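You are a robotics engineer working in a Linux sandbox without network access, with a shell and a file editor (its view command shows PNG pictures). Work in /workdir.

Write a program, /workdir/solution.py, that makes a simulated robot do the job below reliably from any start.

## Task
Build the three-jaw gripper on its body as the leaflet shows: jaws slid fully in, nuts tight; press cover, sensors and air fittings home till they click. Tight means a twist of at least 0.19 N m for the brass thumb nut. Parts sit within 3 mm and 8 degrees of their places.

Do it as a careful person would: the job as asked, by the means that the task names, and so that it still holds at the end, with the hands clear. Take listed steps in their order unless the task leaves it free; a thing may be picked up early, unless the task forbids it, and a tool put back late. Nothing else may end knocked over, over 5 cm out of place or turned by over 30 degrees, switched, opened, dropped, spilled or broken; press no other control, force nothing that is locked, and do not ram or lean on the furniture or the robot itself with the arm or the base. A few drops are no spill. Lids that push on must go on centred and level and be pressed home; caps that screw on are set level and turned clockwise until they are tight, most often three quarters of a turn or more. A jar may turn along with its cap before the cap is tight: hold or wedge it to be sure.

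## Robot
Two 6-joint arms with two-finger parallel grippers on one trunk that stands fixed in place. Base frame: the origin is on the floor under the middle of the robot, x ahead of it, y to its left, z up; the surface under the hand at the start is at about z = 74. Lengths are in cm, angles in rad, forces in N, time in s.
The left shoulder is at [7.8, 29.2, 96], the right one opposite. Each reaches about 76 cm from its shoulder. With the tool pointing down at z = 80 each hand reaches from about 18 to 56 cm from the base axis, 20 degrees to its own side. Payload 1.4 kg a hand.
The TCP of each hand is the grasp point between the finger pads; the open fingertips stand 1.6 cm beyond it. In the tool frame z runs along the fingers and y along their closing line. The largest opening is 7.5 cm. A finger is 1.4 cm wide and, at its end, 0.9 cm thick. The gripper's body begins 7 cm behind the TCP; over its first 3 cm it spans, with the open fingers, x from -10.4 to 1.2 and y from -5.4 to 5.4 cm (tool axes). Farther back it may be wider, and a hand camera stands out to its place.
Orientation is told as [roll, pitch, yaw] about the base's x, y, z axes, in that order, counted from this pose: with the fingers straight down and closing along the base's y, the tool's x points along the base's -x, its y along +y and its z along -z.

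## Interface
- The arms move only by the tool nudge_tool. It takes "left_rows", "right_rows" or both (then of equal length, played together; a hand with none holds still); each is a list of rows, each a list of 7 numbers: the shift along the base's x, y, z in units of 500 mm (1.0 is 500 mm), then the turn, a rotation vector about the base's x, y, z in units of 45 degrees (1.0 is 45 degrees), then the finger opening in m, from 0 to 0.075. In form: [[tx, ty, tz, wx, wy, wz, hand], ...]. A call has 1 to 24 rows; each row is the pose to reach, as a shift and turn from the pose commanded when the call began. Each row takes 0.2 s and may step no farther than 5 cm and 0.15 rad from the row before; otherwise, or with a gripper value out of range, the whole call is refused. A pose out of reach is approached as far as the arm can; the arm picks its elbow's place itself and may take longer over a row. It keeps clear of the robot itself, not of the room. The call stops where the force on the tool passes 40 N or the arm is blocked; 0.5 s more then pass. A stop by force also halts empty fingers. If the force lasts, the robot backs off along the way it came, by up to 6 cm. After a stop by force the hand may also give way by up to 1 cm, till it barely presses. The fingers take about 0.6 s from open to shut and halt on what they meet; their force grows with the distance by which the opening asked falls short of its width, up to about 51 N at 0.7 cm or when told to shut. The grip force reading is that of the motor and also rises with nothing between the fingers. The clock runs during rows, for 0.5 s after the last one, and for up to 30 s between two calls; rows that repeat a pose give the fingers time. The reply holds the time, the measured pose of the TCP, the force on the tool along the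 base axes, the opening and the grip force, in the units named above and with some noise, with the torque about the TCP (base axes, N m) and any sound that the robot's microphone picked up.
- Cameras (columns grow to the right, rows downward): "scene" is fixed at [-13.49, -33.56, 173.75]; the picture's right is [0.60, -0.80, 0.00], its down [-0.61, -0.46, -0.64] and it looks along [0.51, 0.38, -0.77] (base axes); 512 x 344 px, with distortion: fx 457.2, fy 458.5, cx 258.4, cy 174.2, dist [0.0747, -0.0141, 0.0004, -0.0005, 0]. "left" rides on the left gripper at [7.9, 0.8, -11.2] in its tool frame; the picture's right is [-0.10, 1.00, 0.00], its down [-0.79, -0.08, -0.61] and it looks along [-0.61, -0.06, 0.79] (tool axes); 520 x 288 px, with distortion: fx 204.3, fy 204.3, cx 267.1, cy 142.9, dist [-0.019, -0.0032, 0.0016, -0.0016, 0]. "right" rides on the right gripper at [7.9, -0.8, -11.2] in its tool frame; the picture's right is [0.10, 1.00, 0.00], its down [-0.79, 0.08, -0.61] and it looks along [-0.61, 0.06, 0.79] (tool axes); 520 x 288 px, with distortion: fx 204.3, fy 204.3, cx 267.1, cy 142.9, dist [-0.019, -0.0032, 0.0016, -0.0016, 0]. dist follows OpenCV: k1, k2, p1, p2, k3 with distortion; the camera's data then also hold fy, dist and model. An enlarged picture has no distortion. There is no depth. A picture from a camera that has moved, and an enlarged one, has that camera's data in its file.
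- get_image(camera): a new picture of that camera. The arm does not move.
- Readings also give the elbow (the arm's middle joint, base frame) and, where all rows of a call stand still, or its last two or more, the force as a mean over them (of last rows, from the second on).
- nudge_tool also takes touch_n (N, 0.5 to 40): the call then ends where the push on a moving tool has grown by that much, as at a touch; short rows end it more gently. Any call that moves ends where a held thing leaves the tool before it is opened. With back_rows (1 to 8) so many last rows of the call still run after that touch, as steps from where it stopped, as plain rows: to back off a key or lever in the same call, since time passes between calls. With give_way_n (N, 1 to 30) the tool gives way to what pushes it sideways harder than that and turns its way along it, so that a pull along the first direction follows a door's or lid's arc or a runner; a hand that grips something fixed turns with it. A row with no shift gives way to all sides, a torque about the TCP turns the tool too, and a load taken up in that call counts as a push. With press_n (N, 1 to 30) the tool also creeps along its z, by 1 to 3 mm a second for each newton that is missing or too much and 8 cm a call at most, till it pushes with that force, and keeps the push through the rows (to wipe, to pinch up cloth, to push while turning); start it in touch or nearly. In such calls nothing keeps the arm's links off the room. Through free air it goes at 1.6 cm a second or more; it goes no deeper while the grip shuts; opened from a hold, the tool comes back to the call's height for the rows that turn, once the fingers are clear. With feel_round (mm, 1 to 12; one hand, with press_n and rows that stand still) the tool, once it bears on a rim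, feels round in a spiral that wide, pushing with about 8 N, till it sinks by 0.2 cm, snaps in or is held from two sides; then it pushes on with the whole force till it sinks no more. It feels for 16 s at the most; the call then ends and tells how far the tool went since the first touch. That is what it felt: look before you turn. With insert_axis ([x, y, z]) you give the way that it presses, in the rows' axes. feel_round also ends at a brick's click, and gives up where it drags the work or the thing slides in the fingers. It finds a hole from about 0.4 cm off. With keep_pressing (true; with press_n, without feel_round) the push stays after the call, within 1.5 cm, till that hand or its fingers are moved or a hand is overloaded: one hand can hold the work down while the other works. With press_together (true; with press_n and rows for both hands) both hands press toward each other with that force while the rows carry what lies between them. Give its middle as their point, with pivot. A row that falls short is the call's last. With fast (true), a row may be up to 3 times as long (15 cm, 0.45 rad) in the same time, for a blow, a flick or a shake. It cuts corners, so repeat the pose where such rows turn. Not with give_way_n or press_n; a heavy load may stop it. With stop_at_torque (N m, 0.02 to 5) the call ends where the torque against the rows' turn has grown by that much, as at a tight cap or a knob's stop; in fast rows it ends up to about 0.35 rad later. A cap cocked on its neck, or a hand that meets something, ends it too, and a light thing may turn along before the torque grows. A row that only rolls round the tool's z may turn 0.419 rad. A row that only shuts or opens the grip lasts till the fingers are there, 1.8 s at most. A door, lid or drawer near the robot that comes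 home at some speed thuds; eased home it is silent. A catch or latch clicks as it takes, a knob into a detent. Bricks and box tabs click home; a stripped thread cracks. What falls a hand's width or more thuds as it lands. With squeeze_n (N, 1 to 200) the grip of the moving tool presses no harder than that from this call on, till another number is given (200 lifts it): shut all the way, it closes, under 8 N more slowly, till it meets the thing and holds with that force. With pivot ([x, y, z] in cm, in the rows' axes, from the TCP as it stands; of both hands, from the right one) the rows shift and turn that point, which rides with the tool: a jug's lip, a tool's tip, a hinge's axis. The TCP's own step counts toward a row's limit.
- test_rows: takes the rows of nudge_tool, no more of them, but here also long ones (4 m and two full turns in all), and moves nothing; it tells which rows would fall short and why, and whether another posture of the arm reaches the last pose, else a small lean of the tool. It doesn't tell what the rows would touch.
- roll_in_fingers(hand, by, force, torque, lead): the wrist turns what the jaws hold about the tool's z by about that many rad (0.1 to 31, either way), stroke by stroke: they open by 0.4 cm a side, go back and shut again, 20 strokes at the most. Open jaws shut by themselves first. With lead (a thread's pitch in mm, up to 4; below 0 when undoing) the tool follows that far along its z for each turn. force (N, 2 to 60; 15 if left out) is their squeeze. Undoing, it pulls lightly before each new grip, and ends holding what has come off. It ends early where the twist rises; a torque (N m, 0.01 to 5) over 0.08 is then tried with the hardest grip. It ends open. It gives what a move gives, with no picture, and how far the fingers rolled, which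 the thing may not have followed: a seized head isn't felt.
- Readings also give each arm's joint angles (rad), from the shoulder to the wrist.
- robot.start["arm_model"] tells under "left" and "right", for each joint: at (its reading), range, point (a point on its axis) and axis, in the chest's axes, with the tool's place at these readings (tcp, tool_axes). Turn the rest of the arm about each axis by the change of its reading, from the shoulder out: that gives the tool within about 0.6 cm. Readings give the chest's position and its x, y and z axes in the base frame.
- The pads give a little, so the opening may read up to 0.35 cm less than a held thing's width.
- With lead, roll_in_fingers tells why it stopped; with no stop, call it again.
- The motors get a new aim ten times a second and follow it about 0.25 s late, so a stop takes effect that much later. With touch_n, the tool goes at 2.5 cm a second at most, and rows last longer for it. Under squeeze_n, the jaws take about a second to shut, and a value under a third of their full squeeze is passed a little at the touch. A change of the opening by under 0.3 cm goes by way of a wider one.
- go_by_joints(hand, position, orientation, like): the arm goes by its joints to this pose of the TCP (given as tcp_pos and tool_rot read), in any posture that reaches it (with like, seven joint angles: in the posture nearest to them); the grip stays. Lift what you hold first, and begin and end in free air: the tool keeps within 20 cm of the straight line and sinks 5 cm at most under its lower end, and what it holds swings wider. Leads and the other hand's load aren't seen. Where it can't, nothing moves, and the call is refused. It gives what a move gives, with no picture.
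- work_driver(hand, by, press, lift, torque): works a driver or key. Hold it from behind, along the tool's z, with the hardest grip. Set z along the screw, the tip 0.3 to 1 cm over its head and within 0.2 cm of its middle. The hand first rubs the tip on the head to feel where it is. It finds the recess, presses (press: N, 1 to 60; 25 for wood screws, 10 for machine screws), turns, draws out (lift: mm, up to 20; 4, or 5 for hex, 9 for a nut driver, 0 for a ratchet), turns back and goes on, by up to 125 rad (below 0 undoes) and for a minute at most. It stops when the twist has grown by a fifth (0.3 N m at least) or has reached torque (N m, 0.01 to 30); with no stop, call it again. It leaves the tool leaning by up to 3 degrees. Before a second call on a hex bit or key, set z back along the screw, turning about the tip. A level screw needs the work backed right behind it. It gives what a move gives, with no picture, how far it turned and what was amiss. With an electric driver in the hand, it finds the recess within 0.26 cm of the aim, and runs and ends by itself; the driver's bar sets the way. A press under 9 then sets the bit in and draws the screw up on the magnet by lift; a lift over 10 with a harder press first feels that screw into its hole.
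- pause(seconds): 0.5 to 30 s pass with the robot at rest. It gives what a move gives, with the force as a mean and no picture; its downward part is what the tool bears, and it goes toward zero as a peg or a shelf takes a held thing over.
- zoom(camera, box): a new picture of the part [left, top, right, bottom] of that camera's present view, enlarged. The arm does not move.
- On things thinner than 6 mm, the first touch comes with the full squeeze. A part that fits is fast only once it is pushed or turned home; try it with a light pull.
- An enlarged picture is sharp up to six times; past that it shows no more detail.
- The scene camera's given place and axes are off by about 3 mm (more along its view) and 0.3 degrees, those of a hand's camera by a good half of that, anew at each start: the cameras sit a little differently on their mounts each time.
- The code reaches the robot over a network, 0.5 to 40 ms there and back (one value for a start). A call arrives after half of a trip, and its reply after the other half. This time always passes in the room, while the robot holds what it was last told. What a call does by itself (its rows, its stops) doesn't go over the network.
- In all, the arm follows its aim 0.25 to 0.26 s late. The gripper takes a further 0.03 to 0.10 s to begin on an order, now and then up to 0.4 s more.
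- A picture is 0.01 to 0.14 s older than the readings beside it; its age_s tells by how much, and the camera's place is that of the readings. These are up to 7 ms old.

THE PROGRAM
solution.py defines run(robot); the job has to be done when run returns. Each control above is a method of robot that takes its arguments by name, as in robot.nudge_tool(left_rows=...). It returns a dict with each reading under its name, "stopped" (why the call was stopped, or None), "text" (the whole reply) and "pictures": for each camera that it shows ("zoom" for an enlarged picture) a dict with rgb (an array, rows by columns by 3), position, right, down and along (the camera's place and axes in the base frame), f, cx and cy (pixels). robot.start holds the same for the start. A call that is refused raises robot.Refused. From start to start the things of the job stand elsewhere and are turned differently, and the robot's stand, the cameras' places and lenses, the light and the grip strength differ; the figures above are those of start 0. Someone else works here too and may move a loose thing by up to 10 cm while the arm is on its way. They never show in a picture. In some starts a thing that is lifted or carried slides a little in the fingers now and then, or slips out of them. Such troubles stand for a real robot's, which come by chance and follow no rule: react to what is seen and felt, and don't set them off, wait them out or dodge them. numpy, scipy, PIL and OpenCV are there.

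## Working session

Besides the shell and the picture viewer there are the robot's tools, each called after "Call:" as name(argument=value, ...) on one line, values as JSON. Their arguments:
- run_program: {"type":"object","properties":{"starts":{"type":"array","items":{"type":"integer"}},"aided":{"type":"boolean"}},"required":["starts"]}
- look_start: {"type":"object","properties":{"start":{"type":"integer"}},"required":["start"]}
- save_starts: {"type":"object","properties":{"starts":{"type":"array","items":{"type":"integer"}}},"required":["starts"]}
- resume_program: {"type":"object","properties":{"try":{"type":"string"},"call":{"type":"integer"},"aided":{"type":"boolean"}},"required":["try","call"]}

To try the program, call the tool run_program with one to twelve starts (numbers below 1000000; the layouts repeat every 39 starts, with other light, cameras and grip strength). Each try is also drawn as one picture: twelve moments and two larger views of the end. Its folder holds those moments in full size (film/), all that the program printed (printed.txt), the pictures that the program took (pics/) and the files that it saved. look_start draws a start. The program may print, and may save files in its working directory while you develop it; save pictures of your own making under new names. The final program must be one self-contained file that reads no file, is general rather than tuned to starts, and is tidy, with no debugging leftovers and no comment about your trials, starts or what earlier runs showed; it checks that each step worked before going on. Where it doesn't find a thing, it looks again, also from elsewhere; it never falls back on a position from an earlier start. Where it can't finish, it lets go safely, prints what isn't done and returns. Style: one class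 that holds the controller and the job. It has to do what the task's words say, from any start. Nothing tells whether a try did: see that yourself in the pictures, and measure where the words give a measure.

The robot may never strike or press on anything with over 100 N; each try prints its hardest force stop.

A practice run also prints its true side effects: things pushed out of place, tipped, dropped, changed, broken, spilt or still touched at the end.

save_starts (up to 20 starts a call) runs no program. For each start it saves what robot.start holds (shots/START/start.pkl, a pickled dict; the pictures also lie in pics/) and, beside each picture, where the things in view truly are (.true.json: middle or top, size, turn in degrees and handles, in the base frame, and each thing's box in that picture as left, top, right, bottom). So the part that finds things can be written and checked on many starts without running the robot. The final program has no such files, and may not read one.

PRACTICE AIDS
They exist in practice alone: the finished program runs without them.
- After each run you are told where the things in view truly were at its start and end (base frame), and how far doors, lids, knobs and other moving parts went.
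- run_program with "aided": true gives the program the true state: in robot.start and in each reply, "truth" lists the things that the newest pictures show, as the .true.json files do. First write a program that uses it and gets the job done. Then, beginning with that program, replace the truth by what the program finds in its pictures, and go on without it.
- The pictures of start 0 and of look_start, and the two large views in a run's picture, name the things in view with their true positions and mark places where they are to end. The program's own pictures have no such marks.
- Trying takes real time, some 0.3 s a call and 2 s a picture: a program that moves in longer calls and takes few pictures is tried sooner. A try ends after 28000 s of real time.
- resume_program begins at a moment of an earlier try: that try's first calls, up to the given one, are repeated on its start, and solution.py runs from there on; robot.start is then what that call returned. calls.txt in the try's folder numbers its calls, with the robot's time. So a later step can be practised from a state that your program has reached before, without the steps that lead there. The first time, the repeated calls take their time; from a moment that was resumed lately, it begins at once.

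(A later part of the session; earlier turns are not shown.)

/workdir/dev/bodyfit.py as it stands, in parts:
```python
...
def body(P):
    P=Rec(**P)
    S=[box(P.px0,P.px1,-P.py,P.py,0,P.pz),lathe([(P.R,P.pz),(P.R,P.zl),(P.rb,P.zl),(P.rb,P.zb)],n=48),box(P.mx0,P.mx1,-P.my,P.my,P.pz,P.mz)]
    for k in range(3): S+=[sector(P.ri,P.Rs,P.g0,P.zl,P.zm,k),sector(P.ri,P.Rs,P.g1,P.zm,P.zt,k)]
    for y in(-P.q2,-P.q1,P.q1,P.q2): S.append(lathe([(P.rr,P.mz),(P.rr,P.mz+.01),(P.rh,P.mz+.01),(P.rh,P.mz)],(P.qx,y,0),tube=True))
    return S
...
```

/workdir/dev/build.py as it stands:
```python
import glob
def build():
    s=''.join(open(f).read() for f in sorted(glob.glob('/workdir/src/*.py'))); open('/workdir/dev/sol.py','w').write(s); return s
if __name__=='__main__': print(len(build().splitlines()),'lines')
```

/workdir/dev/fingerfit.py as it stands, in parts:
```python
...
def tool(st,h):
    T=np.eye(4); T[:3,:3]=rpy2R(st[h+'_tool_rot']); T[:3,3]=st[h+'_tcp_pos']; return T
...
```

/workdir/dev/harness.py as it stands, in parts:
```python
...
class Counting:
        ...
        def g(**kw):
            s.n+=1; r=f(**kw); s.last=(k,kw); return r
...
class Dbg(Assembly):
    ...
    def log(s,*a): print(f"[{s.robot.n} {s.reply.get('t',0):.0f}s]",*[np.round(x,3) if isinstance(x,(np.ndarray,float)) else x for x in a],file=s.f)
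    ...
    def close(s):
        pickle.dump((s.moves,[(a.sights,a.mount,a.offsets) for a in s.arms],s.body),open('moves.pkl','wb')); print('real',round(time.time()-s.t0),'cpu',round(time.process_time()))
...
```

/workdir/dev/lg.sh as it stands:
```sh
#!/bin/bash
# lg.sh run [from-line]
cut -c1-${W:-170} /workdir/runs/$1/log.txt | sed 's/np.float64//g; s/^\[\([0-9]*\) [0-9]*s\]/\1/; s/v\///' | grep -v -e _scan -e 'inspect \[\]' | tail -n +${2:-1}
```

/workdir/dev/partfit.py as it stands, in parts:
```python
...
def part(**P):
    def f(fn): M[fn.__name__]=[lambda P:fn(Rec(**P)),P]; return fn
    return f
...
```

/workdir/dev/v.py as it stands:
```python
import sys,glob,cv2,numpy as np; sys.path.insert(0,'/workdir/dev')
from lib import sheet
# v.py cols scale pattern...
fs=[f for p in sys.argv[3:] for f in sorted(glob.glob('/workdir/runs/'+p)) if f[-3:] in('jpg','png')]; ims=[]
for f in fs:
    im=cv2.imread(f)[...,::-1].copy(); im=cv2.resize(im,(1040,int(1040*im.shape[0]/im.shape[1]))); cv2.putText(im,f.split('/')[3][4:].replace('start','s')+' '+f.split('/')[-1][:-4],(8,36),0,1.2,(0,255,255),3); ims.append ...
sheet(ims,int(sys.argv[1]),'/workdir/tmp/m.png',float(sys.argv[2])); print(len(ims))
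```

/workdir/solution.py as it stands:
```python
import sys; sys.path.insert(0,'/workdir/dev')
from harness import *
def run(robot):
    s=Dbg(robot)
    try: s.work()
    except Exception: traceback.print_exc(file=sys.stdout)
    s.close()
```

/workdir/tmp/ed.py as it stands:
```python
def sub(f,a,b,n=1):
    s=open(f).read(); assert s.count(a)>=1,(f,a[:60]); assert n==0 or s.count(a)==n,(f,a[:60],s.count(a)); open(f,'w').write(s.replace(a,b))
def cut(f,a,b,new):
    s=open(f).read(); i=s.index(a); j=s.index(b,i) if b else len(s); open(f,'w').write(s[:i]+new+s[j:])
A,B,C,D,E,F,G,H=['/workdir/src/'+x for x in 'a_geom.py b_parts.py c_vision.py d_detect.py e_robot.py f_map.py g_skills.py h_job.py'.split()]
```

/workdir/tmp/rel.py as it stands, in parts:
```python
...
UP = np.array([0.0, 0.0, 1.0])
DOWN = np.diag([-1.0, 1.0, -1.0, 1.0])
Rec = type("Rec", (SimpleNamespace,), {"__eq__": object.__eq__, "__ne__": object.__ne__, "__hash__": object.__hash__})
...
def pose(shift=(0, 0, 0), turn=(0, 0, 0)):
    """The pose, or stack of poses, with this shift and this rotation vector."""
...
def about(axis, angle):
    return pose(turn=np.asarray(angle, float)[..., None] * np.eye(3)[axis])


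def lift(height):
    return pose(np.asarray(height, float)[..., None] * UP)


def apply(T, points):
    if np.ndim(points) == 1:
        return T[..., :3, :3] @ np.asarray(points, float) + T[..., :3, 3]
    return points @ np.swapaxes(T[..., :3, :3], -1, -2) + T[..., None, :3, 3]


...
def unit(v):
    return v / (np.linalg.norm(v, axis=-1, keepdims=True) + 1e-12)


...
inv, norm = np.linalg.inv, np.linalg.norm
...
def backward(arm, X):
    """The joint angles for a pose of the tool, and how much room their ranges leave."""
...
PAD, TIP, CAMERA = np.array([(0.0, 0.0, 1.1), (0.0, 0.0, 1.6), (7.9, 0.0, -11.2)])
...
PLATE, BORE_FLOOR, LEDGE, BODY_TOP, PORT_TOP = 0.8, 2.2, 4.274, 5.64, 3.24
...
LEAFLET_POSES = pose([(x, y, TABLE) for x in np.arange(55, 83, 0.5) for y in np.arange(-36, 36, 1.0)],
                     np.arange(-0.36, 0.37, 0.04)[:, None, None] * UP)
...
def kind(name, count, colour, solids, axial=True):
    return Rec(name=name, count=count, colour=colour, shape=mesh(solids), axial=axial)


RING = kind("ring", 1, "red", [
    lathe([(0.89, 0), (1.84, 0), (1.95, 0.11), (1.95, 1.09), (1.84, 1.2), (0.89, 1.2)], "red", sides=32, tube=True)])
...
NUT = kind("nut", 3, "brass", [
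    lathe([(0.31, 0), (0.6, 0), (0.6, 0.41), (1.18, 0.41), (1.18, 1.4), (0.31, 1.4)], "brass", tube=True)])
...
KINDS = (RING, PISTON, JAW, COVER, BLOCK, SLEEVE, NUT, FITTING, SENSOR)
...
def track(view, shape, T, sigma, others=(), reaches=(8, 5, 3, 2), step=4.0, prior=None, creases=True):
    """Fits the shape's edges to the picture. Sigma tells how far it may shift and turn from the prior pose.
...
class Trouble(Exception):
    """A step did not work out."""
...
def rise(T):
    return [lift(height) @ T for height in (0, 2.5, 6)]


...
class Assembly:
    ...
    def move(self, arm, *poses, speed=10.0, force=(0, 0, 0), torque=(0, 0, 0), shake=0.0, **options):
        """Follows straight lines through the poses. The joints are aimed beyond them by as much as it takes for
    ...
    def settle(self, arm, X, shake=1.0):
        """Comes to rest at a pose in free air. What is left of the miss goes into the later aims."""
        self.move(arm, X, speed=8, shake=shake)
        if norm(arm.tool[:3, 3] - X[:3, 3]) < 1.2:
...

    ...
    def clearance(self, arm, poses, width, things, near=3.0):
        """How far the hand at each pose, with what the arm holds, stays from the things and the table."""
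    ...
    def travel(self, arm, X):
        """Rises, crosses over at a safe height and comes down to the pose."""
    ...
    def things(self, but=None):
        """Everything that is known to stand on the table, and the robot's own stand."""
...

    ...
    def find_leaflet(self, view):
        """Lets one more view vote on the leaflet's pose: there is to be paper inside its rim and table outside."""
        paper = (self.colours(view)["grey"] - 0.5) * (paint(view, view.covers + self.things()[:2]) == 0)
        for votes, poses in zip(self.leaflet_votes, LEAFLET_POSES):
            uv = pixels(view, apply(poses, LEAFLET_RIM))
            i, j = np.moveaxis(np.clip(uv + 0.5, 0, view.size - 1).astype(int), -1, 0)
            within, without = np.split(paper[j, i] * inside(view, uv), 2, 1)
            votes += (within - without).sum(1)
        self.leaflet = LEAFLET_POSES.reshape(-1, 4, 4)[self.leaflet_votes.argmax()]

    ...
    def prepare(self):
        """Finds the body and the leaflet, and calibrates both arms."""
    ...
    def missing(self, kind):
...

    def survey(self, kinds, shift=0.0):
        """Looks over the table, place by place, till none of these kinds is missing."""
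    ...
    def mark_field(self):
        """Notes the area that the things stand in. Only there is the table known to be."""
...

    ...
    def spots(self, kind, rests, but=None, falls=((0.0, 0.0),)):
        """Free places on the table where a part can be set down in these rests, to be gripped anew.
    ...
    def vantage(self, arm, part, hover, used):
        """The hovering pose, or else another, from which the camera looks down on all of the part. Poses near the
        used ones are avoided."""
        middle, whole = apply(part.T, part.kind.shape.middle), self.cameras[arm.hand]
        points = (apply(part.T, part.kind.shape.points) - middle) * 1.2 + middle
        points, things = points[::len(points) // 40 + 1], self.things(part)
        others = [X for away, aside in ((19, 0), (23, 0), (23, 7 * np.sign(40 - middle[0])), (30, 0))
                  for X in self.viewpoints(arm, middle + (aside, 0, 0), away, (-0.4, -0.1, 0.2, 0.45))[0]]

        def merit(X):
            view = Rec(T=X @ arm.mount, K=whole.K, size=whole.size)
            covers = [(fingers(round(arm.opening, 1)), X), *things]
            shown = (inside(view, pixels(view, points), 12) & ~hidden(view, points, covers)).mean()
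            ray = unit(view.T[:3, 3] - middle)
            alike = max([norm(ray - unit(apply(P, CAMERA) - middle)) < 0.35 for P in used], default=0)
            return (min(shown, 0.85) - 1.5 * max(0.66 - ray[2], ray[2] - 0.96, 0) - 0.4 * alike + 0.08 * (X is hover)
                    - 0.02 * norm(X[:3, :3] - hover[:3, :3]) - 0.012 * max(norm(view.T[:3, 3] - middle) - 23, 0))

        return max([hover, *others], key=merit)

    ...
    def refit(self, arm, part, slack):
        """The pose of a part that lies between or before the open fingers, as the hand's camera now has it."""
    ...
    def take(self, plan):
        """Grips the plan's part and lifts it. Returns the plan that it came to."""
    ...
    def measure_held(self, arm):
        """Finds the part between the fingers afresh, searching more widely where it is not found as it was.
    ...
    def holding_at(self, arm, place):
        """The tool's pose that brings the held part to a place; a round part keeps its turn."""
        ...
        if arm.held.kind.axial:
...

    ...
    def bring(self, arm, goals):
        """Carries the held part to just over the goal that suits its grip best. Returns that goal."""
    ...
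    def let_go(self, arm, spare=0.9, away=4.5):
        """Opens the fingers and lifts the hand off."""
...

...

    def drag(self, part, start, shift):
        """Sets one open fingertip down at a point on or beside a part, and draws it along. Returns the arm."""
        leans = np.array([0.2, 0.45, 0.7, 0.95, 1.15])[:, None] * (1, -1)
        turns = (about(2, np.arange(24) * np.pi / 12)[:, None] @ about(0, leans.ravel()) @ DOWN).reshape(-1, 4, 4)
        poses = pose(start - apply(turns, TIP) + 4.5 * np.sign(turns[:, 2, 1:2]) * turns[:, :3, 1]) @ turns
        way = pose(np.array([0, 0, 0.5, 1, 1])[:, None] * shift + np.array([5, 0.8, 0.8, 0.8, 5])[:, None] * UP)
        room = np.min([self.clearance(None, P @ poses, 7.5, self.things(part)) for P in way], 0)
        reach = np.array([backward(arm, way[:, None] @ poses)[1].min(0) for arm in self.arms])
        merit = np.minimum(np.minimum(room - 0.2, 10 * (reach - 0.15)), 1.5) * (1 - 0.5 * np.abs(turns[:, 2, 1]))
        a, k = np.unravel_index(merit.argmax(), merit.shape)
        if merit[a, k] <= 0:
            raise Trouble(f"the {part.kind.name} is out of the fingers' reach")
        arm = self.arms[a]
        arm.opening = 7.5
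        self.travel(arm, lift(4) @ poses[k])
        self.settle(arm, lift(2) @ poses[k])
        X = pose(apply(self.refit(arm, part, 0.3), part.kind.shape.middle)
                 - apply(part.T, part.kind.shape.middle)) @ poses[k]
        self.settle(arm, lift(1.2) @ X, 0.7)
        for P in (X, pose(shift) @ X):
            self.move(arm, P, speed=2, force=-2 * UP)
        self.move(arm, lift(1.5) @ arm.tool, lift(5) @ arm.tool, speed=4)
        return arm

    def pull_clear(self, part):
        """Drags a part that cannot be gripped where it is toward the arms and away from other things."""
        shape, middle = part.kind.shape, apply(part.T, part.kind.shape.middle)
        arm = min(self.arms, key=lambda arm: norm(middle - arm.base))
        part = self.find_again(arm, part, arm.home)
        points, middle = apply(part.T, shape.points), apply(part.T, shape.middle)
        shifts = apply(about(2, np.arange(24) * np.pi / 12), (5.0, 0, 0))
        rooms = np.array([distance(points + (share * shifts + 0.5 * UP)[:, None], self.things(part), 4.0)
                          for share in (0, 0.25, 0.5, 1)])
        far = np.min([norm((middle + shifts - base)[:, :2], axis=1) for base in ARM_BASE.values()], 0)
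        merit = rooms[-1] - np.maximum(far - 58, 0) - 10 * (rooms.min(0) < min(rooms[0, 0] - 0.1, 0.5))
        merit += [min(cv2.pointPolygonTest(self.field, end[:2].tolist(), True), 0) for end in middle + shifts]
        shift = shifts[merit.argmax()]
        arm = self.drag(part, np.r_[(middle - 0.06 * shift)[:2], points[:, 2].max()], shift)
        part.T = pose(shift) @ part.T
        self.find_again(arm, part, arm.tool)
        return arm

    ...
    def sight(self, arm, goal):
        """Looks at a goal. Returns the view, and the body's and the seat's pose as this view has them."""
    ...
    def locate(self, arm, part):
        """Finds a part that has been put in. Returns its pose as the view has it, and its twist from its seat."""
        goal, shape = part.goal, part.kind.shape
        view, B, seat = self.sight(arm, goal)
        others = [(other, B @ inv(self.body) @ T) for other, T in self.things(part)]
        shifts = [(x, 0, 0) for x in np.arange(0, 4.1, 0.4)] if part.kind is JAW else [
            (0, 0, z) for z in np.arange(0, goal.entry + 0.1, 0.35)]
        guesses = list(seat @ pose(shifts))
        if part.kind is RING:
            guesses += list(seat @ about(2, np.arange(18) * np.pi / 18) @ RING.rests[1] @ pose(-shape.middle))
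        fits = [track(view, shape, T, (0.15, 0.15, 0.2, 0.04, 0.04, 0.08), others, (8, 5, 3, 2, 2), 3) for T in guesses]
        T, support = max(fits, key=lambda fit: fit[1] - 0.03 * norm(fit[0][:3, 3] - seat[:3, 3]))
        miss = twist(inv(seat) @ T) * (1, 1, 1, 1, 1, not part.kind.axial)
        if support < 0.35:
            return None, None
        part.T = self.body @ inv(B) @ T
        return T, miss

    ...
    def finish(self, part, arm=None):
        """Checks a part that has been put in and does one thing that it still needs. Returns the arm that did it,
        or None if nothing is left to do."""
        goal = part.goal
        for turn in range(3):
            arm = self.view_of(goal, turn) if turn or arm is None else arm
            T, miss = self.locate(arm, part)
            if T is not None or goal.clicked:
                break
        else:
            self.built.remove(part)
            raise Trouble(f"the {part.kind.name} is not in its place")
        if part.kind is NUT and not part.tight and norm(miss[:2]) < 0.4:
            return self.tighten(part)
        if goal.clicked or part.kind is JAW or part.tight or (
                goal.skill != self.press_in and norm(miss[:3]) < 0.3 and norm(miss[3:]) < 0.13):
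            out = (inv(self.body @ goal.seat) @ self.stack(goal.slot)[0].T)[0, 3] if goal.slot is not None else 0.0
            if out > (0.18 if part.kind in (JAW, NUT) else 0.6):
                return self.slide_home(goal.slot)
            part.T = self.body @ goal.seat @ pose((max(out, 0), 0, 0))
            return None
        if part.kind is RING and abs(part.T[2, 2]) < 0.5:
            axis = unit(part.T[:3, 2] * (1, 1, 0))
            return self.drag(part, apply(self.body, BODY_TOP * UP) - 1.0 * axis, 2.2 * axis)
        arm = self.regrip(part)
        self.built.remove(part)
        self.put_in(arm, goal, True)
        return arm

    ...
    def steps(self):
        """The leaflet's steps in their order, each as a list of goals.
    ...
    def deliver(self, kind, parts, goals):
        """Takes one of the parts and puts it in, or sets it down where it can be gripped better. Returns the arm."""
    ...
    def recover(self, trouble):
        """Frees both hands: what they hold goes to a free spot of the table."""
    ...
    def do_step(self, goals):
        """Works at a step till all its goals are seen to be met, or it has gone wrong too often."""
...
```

View /workdir/tmp/m.png

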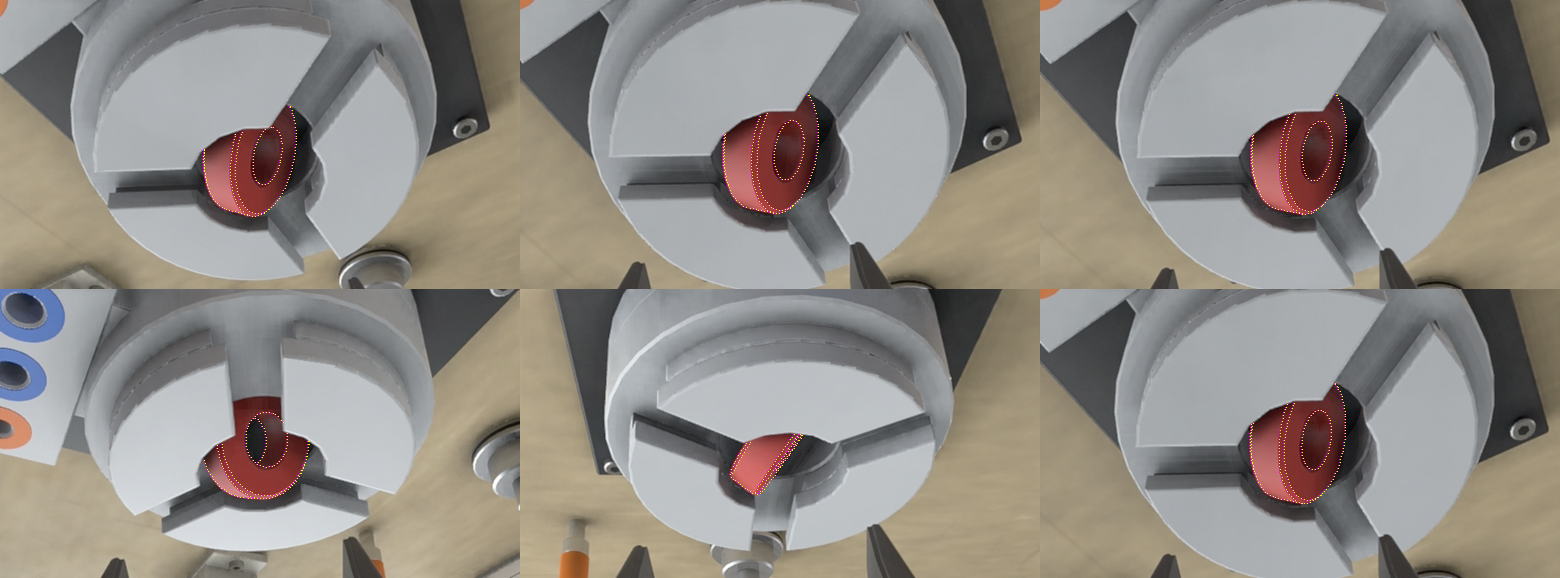

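```bash
cd /workdir/tmp; cat > p49.py <<'EOF'
from ed import *
sub(G,'''        guesses = list(seat @ pose(shifts))
        if part.kind is RING:
            guesses += list(seat @ about(2, np.arange(18) * np.pi / 18) @ RING.rests[1] @ pose(-shape.middle))
        fits = [track(view, shape, T, (0.15, 0.15, 0.2, 0.04, 0.04, 0.08), others, (8, 5, 3, 2, 2), 3) for T in guesses]
''','''        fits = [track(view, shape, T, (0.15, 0.15, 0.2, 0.04, 0.04, 0.08), others, (8, 5, 3, 2, 2), 3)
                for T in seat @ pose(shifts)]
        if part.kind is RING and max(support for _, support in fits) < 0.55:
            fits += [track(view, shape, seat @ lift(2.0) @ about(2, yaw) @ about(1, tilt) @ pose(-shape.middle),
                           (0.2, 0.2, 0.3, 0.15, 0.15, 0.08), others, (10, 8, 5, 3, 2, 2), 3)
                     for yaw, tilt in product(np.arange(24) * np.pi / 12, (0.6, 0.9, 1.15, 1.4))]
''')
sub(G,'''        if part.kind is RING and abs(part.T[2, 2]) < 0.5:
            axis = unit(part.T[:3, 2] * (1, 1, 0))
            return self.drag(part, apply(self.body, BODY_TOP * UP) - 1.0 * axis, 2.2 * axis)
''','''        if part.kind is RING and part.T[2, 2] < 0.95:
            downhill = unit(part.T[:3, 2] * (1, 1, 0))
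            return self.drag(part, apply(self.body, BODY_TOP * UP) + downhill, -2.1 * downhill - 0.7 * UP)
''')
sub(F,'''        way = pose(np.array([0, 0, 0.5, 1, 1])[:, None] * shift + np.array([5, 0.8, 0.8, 0.8, 5])[:, None] * UP)
''','''        way = pose([(*share * shift[:2], height) for share, height in ((0, 5), (0, 0.8), (0.5, 0.8), (1, 0.8), (1, 5))])
''')
sub(E,'''        for votes, poses in zip(self.leaflet_votes, LEAFLET_POSES):''','''        for k, poses in enumerate(LEAFLET_POSES):''')
sub(E,'''            votes += (within - without).sum(1)''','''            self.leaflet_votes[k] += (within - without).sum(1)''')
EOF
python3 p49.py; cd ..; python3 dev/release.py tmp/rel.py
cat > dev/dragtest.py <<'EOF'
import sys; sys.path.insert(0,'/workdir/dev')
from harness import *
class T(Dbg):
    def go(s):
        s.prepare(); s.survey(KINDS); s.mark_field(); steps=s.steps()
        far=[p for p in s.loose if p.T[0,3]>72]
        if far or s.missing(NUT):
            for _ in range(4):
                far=sorted([p for p in s.loose if p.kind is NUT],key=lambda p:-p.T[0,3])[:1]
                try: s.deliver(NUT,far,s.spots(NUT,NUT.rests[:1],far[0]))
                except s.faults as t: s.recover(t)
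                if max(p.T[0,3] for p in s.loose if p.kind is NUT)<66: break
            return
        # ring: let it fall on its edge into the bore
        ring=[p for p in s.loose if p.kind is RING][0]; goal=steps[0][0]
        for attempt in range(1):
            ways=[s.body@lift(BODY_TOP+1.3+h)@about(2,y)@about(1,1.1)@pose(-RING.shape.middle) for y in np.arange(8)*np.pi/4 for h in (0,)]
            goals=[Rec(kind=RING,seat=None,T=W,way=rise(W),price=0.) for W in ways]
            s.body,b=s.body,None
            plan=s.plan([ring],goals); s.log('plan',plan.cost,plan.goal in goals)
            plan=s.take(plan); arm=plan.arm; s.measure_held(arm); g=s.bring(arm,goals)
            B=s.sight(arm,goal)[1]; W=B@inv(s.body)@g.T
            s.settle(arm,s.holding_at(arm,lift(1.5)@W)); s.settle(arm,s.holding_at(arm,W),0.7); s.let_go(arm)
            s.built.append(Rec(kind=RING,T=s.body@goal.seat,goal=goal,tight=False))
            s.do_step(steps[0])
def run(robot):
    s=T(robot)
    try: s.go()
    except Exception: traceback.print_exc(file=sys.stdout)
    s.close()
EOF
cp dev/dragtest.py solution.py
```

```text
2022 lines; long: []
unused def run
unused def __init__
```

Call:
run_program(starts=[92,53,80,81,78])

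```text
start 92: the program ran to its end; ended at 130 s after 150 calls; force stops 0; side effects: none; picture: runs/040_start92/film.png
truly, at the start (base frame, cm): red buffer ring middle [41.6, 10.6, 74.6], turned -136.0 degrees; steel piston middle [65.8, 3.3, 75.7], turned 47.0 degrees; dark steel jaw middle [38.4, 18.0, 76.9], turned -43.0 degrees; blue stepped block middle [59.6, 32.0, 75.1], turned 131.0 degrees; green grip sleeve middle [32.7, -17.4, 75.1], turned -73.0 degrees; dark steel jaw middle [42.7, 47.7, 76.9], turned 122.0 degrees; blue stepped block middle [49.0, 39.5, 75.1], turned -115.0 degrees; green grip sleeve middle [49.9, -13.8, 75.1], turned 18.0 degrees; dark steel jaw middle [64.5, 11.2, 76.9], turned 49.0 degrees; blue stepped block middle [53.2, 12.1, 75.1], turned -11.0 degrees; green grip sleeve middle [33.8, 9.9, 75.1], turned -62.0 degrees; black round cover middle [64.9, -15.9, 74.7], turned -66.0 degrees; brass thumb nut middle [35.2, -22.9, 74.7], turned -86.0 degrees; brass thumb nut middle [77.9, -18.7, 74.7], turned -38.0 degrees; brass thumb nut middle [62.0, -32.7, 74.7], turned -107.0 degrees; orange sensor middle [55.0, -40.1, 76.7], turned -155.0 degrees
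truly, at the end (base frame, cm): red buffer ring middle [41.6, 10.6, 74.6], turned -136.0 degrees; steel piston middle [65.8, 3.3, 75.7], turned 47.0 degrees; dark steel jaw middle [38.4, 18.0, 76.9], turned -43.0 degrees; blue stepped block middle [59.6, 32.0, 75.1], turned 131.0 degrees; green grip sleeve middle [32.7, -17.4, 75.1], turned -73.0 degrees; dark steel jaw middle [42.7, 47.7, 76.9], turned 122.0 degrees; blue stepped block middle [49.0, 39.5, 75.1], turned -115.0 degrees; green grip sleeve middle [49.9, -13.8, 75.1], turned 18.0 degrees; dark steel jaw middle [64.5, 11.2, 76.9], turned 49.0 degrees; blue stepped block middle [53.2, 12.1, 75.1], turned -11.0 degrees; black round cover middle [64.9, -15.9, 74.7], turned -66.0 degrees; brass thumb nut middle [35.2, -22.9, 74.7], turned -86.0 degrees; brass thumb nut middle [77.9, -18.7, 74.7], turned -38.0 degrees; brass thumb nut middle [62.0, -32.7, 74.7], turned -107.0 degrees; orange sensor middle [55.0, -40.1, 76.7], turned -155.0 degrees; orange sensor middle [37.2, -16.3, 76.7], turned 55.0 degrees
Trouble: the nut is no longer where it was.
real 225 cpu 35

start 53: the program ran to its end; ended at 130 s after 140 calls; force stops 0; side effects: none; picture: runs/040_start53/film.png
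truly, at the start (base frame, cm): red buffer ring middle [41.6, 10.6, 74.6], turned -136.0 degrees; steel piston middle [65.8, 3.3, 75.7], turned 47.0 degrees; dark steel jaw middle [38.4, 18.0, 76.9], turned -43.0 degrees; blue stepped block middle [59.6, 32.0, 75.1], turned 131.0 degrees; green grip sleeve middle [32.7, -17.4, 75.1], turned -73.0 degrees; dark steel jaw middle [42.7, 47.7, 76.9], turned 122.0 degrees; blue stepped block middle [49.0, 39.5, 75.1], turned -115.0 degrees; green grip sleeve middle [49.9, -13.8, 75.1], turned 18.0 degrees; dark steel jaw middle [64.5, 11.2, 76.9], turned 49.0 degrees; blue stepped block middle [53.2, 12.1, 75.1], turned -11.0 degrees; green grip sleeve middle [33.8, 9.9, 75.1], turned -62.0 degrees; black round cover middle [64.9, -15.9, 74.7], turned -66.0 degrees; brass thumb nut middle [35.2, -22.9, 74.7], turned -86.0 degrees; brass thumb nut middle [77.9, -18.7, 74.7], turned -38.0 degrees; brass thumb nut middle [62.0, -32.7, 74.7], turned -107.0 degrees; orange sensor middle [55.0, -40.1, 76.7], turned -155.0 degrees
truly, at the end (base frame, cm): red buffer ring middle [41.6, 10.6, 74.6], turned -136.0 degrees; steel piston middle [65.8, 3.3, 75.7], turned 47.0 degrees; dark steel jaw middle [38.4, 18.0, 76.9], turned -43.0 degrees; blue stepped block middle [59.6, 32.0, 75.1], turned 131.0 degrees; dark steel jaw middle [42.7, 47.7, 76.9], turned 122.0 degrees; blue stepped block middle [49.0, 39.5, 75.1], turned -115.0 degrees; dark steel jaw middle [64.5, 11.2, 76.9], turned 49.0 degrees; blue stepped block middle [53.2, 12.1, 75.1], turned -11.0 degrees; green grip sleeve middle [33.8, 9.9, 75.1], turned -62.0 degrees; black round cover middle [64.9, -15.9, 74.7], turned -66.0 degrees; brass thumb nut middle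 [77.9, -18.7, 74.7], turned -38.0 degrees; brass thumb nut middle [62.0, -32.7, 74.7], turned -107.0 degrees; orange sensor middle [55.0, -40.1, 76.7], turned -155.0 degrees; blue air fitting middle [56.3, -10.0, 76.0], turned -65.0 degrees; leaflet middle [81.7, 7.8, 87.3], turned -93.0 degrees
Trouble: the nut is no longer where it was.
real 230 cpu 39

start 80: the program ran to its end; ended at 189 s after 166 calls; force stops 0; side effects: none; picture: runs/040_start80/film.png
truly, at the start (base frame, cm): red buffer ring middle [34.1, 47.8, 74.6], turned 9.0 degrees; steel piston middle [62.5, 9.9, 75.7], turned -40.0 degrees; dark steel jaw middle [64.1, 44.7, 76.9], turned -179.0 degrees; blue stepped block middle [45.1, 57.4, 75.1], turned -135.0 degrees; green grip sleeve middle [38.0, -9.9, 75.1], turned 60.0 degrees; dark steel jaw middle [47.4, 41.9, 76.9], turned -153.0 degrees; blue stepped block middle [39.7, 37.4, 75.1], turned -118.0 degrees; green grip sleeve middle [38.1, -15.3, 75.1], turned -133.0 degrees; dark steel jaw middle [65.2, 37.3, 76.9], turned 178.0 degrees; blue stepped block middle [32.6, 31.6, 75.1], turned 90.0 degrees; green grip sleeve middle [29.1, 9.4, 75.1], turned -58.0 degrees; black round cover middle [35.2, 23.5, 74.7], turned 83.0 degrees; brass thumb nut middle [30.9, 15.0, 74.7], turned -55.0 degrees; brass thumb nut middle [63.1, -7.0, 74.7], turned 3.0 degrees; brass thumb nut middle [33.0, -31.0, 74.7], turned 136.0 degrees; orange sensor middle [60.5, 1.1, 76.7], turned -155.0 degrees
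truly, at the end (base frame, cm): red buffer ring middle [49.0, 10.1, 76.8], turned -137.0 degrees; steel piston middle [62.5, 9.9, 75.7], turned -40.0 degrees; dark steel jaw middle [64.1, 44.7, 76.9], turned -179.0 degrees; blue stepped block middle [45.1, 57.4, 75.1], turned -135.0 degrees; green grip sleeve middle [38.0, -9.9, 75.1], turned 60.0 degrees; dark steel jaw middle [47.4, 41.9, 76.9], turned -153.0 degrees; blue stepped block middle [39.7, 37.4, 75.1], turned -118.0 degrees; green grip sleeve middle [38.1, -15.3, 75.1], turned -133.0 degrees; dark steel jaw middle [65.2, 37.3, 76.9], turned 178.0 degrees; blue stepped block middle [32.6, 31.6, 75.1], turned 90.0 degrees; green grip sleeve middle [29.1, 9.4, 75.1], turned -58.0 degrees; black round cover middle [35.2, 23.5, 74.7], turned 83.0 degrees; brass thumb nut middle [30.9, 15.0, 74.7], turned -55.0 degrees; brass thumb nut middle [63.1, -7.0, 74.7], turned 3.0 degrees; orange sensor middle [60.5, 1.1, 76.7], turned -155.0 degrees; orange sensor middle [42.1, -12.1, 76.7], turned -136.0 degrees
real 278 cpu 42

start 81: the program ran to its end; ended at 144 s after 137 calls; force stops 0; side effects: none; picture: runs/040_start81/film.png
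truly, at the start (base frame, cm): red buffer ring middle [50.4, 4.3, 74.6], turned 51.0 degrees; steel piston middle [38.5, 29.7, 75.7], turned -126.0 degrees; dark steel jaw middle [44.1, 49.8, 76.9], turned -88.0 degrees; blue stepped block middle [41.0, 41.8, 75.1], turned -159.0 degrees; green grip sleeve middle [64.6, -12.5, 75.1], turned 82.0 degrees; dark steel jaw middle [31.8, 4.2, 76.9], turned 23.0 degrees; blue stepped block middle [38.2, 49.3, 75.1], turned 20.0 degrees; green grip sleeve middle [40.8, -10.6, 75.1], turned 36.0 degrees; dark steel jaw middle [47.8, 35.8, 76.9], turned -153.0 degrees; blue stepped block middle [30.6, 52.8, 75.1], turned -69.0 degrees; green grip sleeve middle [59.9, 2.0, 75.1], turned 121.0 degrees; black round cover middle [57.4, 23.8, 74.7], turned -172.0 degrees; brass thumb nut middle [39.3, -21.5, 74.7], turned 27.0 degrees; brass thumb nut middle [45.7, -10.6, 74.7], turned 15.0 degrees; brass thumb nut middle [30.4, 19.1, 74.7], turned -79.0 degrees; orange sensor middle [59.8, 11.6, 76.7], turned -98.0 degrees
truly, at the end (base frame, cm): red buffer ring middle [49.0, 15.1, 76.8], turned -160.0 degrees; steel piston middle [38.5, 29.7, 75.7], turned -126.0 degrees; dark steel jaw middle [44.1, 49.8, 76.9], turned -88.0 degrees; blue stepped block middle [41.0, 41.8, 75.1], turned -159.0 degrees; green grip sleeve middle [64.6, -12.5, 75.1], turned 82.0 degrees; dark steel jaw middle [31.8, 4.2, 76.9], turned 23.0 degrees; blue stepped block middle [38.2, 49.3, 75.1], turned 20.0 degrees; green grip sleeve middle [40.8, -10.6, 75.1], turned 36.0 degrees; dark steel jaw middle [47.8, 35.8, 76.9], turned -153.0 degrees; blue stepped block middle [30.6, 52.8, 75.1], turned -69.0 degrees; green grip sleeve middle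 [59.9, 2.0, 75.1], turned 121.0 degrees; black round cover middle [57.4, 23.8, 74.7], turned -172.0 degrees; brass thumb nut middle [39.3, -21.5, 74.7], turned 27.0 degrees; brass thumb nut middle [45.7, -10.6, 74.7], turned 15.0 degrees; brass thumb nut middle [30.4, 19.1, 74.7], turned -79.0 degrees; orange sensor middle [59.8, 11.6, 76.7], turned -98.0 degrees
real 235 cpu 34

start 78: the program ran to its end; ended at 137 s after 135 calls; force stops 0; side effects: none; picture: runs/040_start78/film.png
truly, at the start (base frame, cm): red buffer ring middle [58.5, 28.4, 74.6], turned -101.0 degrees; steel piston middle [35.3, 23.2, 75.7], turned 26.0 degrees; dark steel jaw middle [33.5, 4.8, 76.9], turned 9.0 degrees; blue stepped block middle [41.1, 31.8, 75.1], turned -107.0 degrees; green grip sleeve middle [32.7, -6.3, 75.1], turned -115.0 degrees; dark steel jaw middle [33.7, 32.7, 76.9], turned -55.0 degrees; blue stepped block middle [49.9, 41.9, 75.1], turned -15.0 degrees; green grip sleeve middle [35.8, -27.7, 75.1], turned 23.0 degrees; dark steel jaw middle [29.9, 44.5, 76.9], turned -159.0 degrees; blue stepped block middle [59.4, 46.5, 75.1], turned -83.0 degrees; green grip sleeve middle [41.3, -15.2, 75.1], turned -4.0 degrees; black round cover middle [52.6, 17.4, 74.7], turned 134.0 degrees; brass thumb nut middle [42.0, -10.6, 74.7], turned -97.0 degrees; brass thumb nut middle [61.5, -11.6, 74.7], turned -50.0 degrees; brass thumb nut middle [59.9, 3.9, 74.7], turned 31.0 degrees; orange sensor middle [28.1, -4.7, 76.7], turned -118.0 degrees
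truly, at the end (base frame, cm): red buffer ring middle [49.0, 5.0, 76.8], turned 146.0 degrees; steel piston middle [35.3, 23.2, 75.7], turned 26.0 degrees; blue stepped block middle [41.1, 31.8, 75.1], turned -107.0 degrees; green grip sleeve middle [32.7, -6.3, 75.1], turned -115.0 degrees; dark steel jaw middle [33.7, 32.7, 76.9], turned -55.0 degrees; blue stepped block middle [49.9, 41.9, 75.1], turned -15.0 degrees; green grip sleeve middle [35.8, -27.7, 75.1], turned 23.0 degrees; dark steel jaw middle [29.9, 44.5, 76.9], turned -159.0 degrees; blue stepped block middle [59.4, 46.5, 75.1], turned -83.0 degrees; green grip sleeve middle [41.3, -15.2, 75.1], turned -4.0 degrees; black round cover middle [52.6, 17.4, 74.7], turned 134.0 degrees; brass thumb nut middle [42.0, -10.6, 74.7], turned -97.0 degrees; brass thumb nut middle [61.5, -11.6, 74.7], turned -50.0 degrees; brass thumb nut middle [59.9, 3.9, 74.7], turned 31.0 degrees; orange sensor middle [28.1, -4.7, 76.7], turned -118.0 degrees; orange sensor middle [48.0, -12.8, 76.7], turned 55.0 degrees
real 226 cpu 31
```

```bash
cd /workdir; for s in 80 81 78; do W=150 dev/lg.sh 040_start$s | sed -n '/_done/,$p' | grep -v _body; echo; done; for s in 92 53; do W=150 dev/lg.sh 040_start$s | grep -e leaflet | tail -1;  W=150 dev/lg.sh 040_start$s | sed -n '/plan nut/,$p' | head -12; done; ls runs/040_start92/v | grep jpg | tail -32 | tr '\n' ' '
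```

```text
139 071_done ring 0.436 [ 0.093 -0.726  1.794 -1.151  1.154  0.   ]
139 drag ring [49.145 11.128 79.64 ] [-0.008 -2.1   -0.7  ] 0 0.8 0.229 -0.199
143 072_between 0.672 [-0.008 -0.041 -0.077] [-0.006  0.088 -0.001]
145 dragged [-0.411  0.25   0.106] [ 4.3 -1.   6.5]
146 dragged [-0.529  1.82   0.694] [-12.3   9.3   5.9]
148 074_done ring 0.479 [ 0.032 -0.475  1.86  -1.094  1.047  0.   ]
148 drag ring [49.103 11.128 79.64 ] [ 0.08  -2.098 -0.7  ] 0 0.8 0.227 -0.199
152 075_between 0.424 [-0.111  0.03  -0.55 ] [-0.016  0.019 -0.002]
154 dragged [-0.072  0.096  0.629] [ 4.5 -2.   8.1]
155 dragged [-0.194  1.756  1.216] [-7.6  7.3  8.6]
157 077_done ring 0.469 [ 0.025 -0.477  1.852 -1.09   1.062  0.   ]
157 drag ring [49.11  11.128 79.64 ] [ 0.065 -2.099 -0.7  ] 0 0.8 0.227 -0.199
161 078_between 0.411 [ 0.173  0.03  -0.431] [-0.017  0.     0.001]
163 dragged [-0.48   0.31  -0.879] [-3.2  0.7  0.5]
164 dragged [-0.53   1.293 -0.386] [-12.8   7.1   2.5]
166 080_done ring 0.727 [ 0.031  0.095  0.039  0.012 -0.02  -0.   ]
166 STEP DONE ring

137 068_done ring 0.678 [ 0.039  0.056  0.034 -0.013 -0.031  0.   ]
137 STEP DONE ring

135 069_done ring 0.792 [-0.039 -0.012  0.131 -0.011 -0.016  0.   ]
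135 STEP DONE ring

44 019_leaflet [72.5   9.   74.    0.    0.   -0.08]
124 plan nut None
129 by edges nut 0.0
134 by edges nut 0.0
139 by edges nut 0.0
139 TROUBLE the nut is no longer where it was
44 019_leaflet [72.5   8.   74.    0.    0.   -0.04]
115 plan nut None
119 067_inspect [('nut', 0, 0.55)]
121 by edges nut 0.0
126 by edges nut 0.0
131 by edges nut 0.0
131 TROUBLE the nut is no longer where it was
056_inspect.jpg 057_inspect.jpg 058_inspect.jpg 059_inspect.jpg 060_inspect.jpg 061_inspect.jpg 062_scan.jpg 063_inspect.jpg 064_scan.jpg 065_inspect.jpg 066_scan.jpg 067_scan.jpg 068_inspect.jpg 069_inspect.jpg 070_inspect.jpg 071_inspect.jpg 072_inspect.jpg 073_scan.jpg 074_inspect.jpg 075_scan.jpg 076_inspect.jpg 077_inspect.jpg 078_scan.jpg 079_inspect.jpg 080_inspect.jpg 081_scan.jpg 082_inspect.jpg 083_inspect.jpg 084_inspect.jpg 085_scan.jpg 086_inspect.jpg 087_scan.jpg 
```

```bash
cd /workdir; python3 dev/v.py 3 0.5 '040_start80/v/07[124578]_*.jpg' '040_start92/v/08[157]_*.jpg'
```

```text
9
```

View /workdir/tmp/m.png

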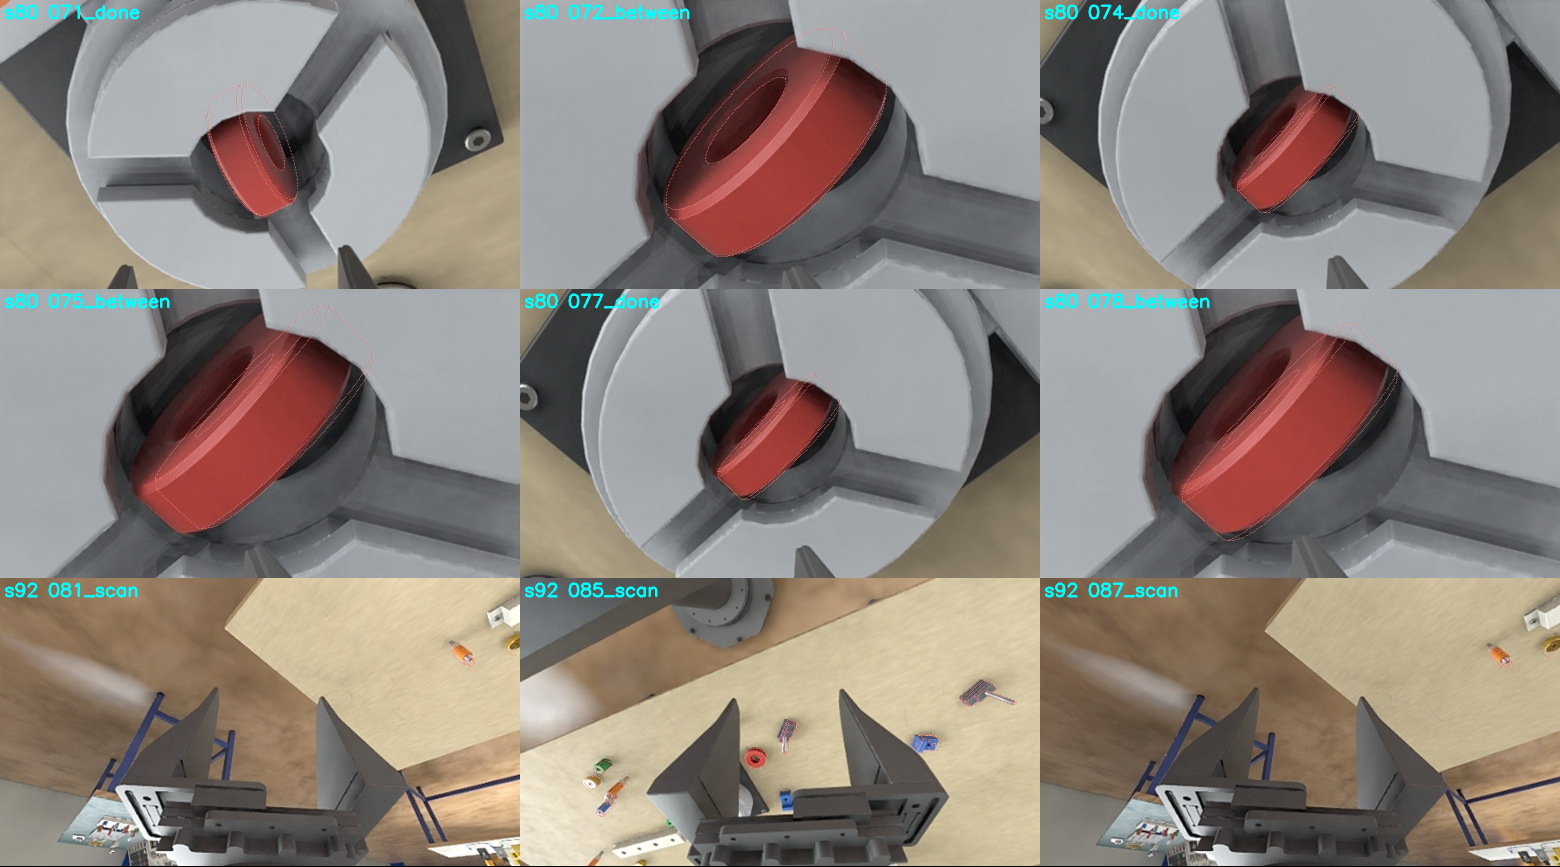

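```bash
cd /workdir/tmp; cat > p50.py <<'EOF'
from ed import *
sub(G,'''        if part.kind is RING and part.T[2, 2] < 0.95:
            downhill = unit(part.T[:3, 2] * (1, 1, 0))
            return self.drag(part, apply(self.body, BODY_TOP * UP) + downhill, -2.1 * downhill - 0.7 * UP)
''','''        if part.kind is RING and abs(part.T[2, 2]) < 0.95:
            downhill = unit(part.T[:3, 2] * (1, 1, 0)) * np.sign(part.T[2, 2])
            start = apply(self.body, (BODY_TOP - 0.3) * UP) + 1.25 * downhill
            return self.drag(part, start, -2.6 * downhill - 0.5 * UP)
''')
sub(G,'''product(np.arange(24) * np.pi / 12, (0.6, 0.9, 1.15, 1.4))''','''product(np.arange(24) * np.pi / 12, (0.6, 0.9, 1.1, 1.3, 1.5))''')
cut(F,'''    def drag(self, part, start, shift):''','''    def pull_clear(''','''    def drag(self, part, start, shift):
        """Sets one open fingertip down at a point on or beside a part, and draws it along. Returns the arm."""
        leans = np.ravel(np.array([0.2, 0.45, 0.7, 0.95, 1.15])[:, None] * (1, -1))
        turns = (about(2, np.arange(24) * np.pi / 12)[:, None] @ about(0, leans) @ DOWN).reshape(-1, 4, 4)
        across = turns[:, :3, 1]
        poses = pose(start - apply(turns, TIP) + 4.2 * np.sign(across[:, 2:]) * across) @ turns
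        way = pose([(*share * shift[:2], height) for share, height in ((0, 5), (0, 1), (0.5, 1), (1, 1), (1, 5))])
        room = np.min([self.clearance(None, P @ poses, 7.5, self.things(part)) for P in way], 0)
        reach = np.array([backward(arm, way[:, None] @ poses)[1].min(0) for arm in self.arms])
        merit = np.minimum(np.minimum(room - 0.2, 10 * (reach - 0.15)), 1.5) * (1 + np.abs(across @ unit(shift)))
        a, k = np.unravel_index(merit.argmax(), merit.shape)
        self.log("drag", part.kind.name, start, shift, a, room[k], reach[a, k], across[k])
        if merit[a, k] <= 0:
            raise Trouble(f"the {part.kind.name} is out of the fingers' reach")
        arm = self.arms[a]
        arm.opening = 7.5
        self.travel(arm, lift(4) @ poses[k])
        self.settle(arm, lift(2) @ poses[k])
        X = pose(apply(self.refit(arm, part, 0.3) - part.T, part.kind.shape.middle) * (1, 1, 0)) @ poses[k]
        self.settle(arm, lift(1.4) @ X, 0.7)
        for P in (X, pose(shift) @ X):
            self.move(arm, P, speed=2, force=-2 * UP)
            self.log("dragged", arm.tool[:3, 3] - P[:3, 3], arm.force)
        self.move(arm, lift(1.5) @ arm.tool, lift(5) @ arm.tool, speed=4)
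        return arm

''')
sub(F,'''(-0.4, -0.1, 0.2, 0.45))[0]]''','''(-0.4, -0.1, 0.2, 0.45, 0.7))[0]]''')
EOF
python3 p50.py; cd ..; python3 dev/release.py tmp/rel.py; sed -i 's/about(1,1.1)/about(1,1.25)/' dev/dragtest.py; cp dev/dragtest.py solution.py
```

```text
2023 lines; long: []
unused def run
unused def __init__
```

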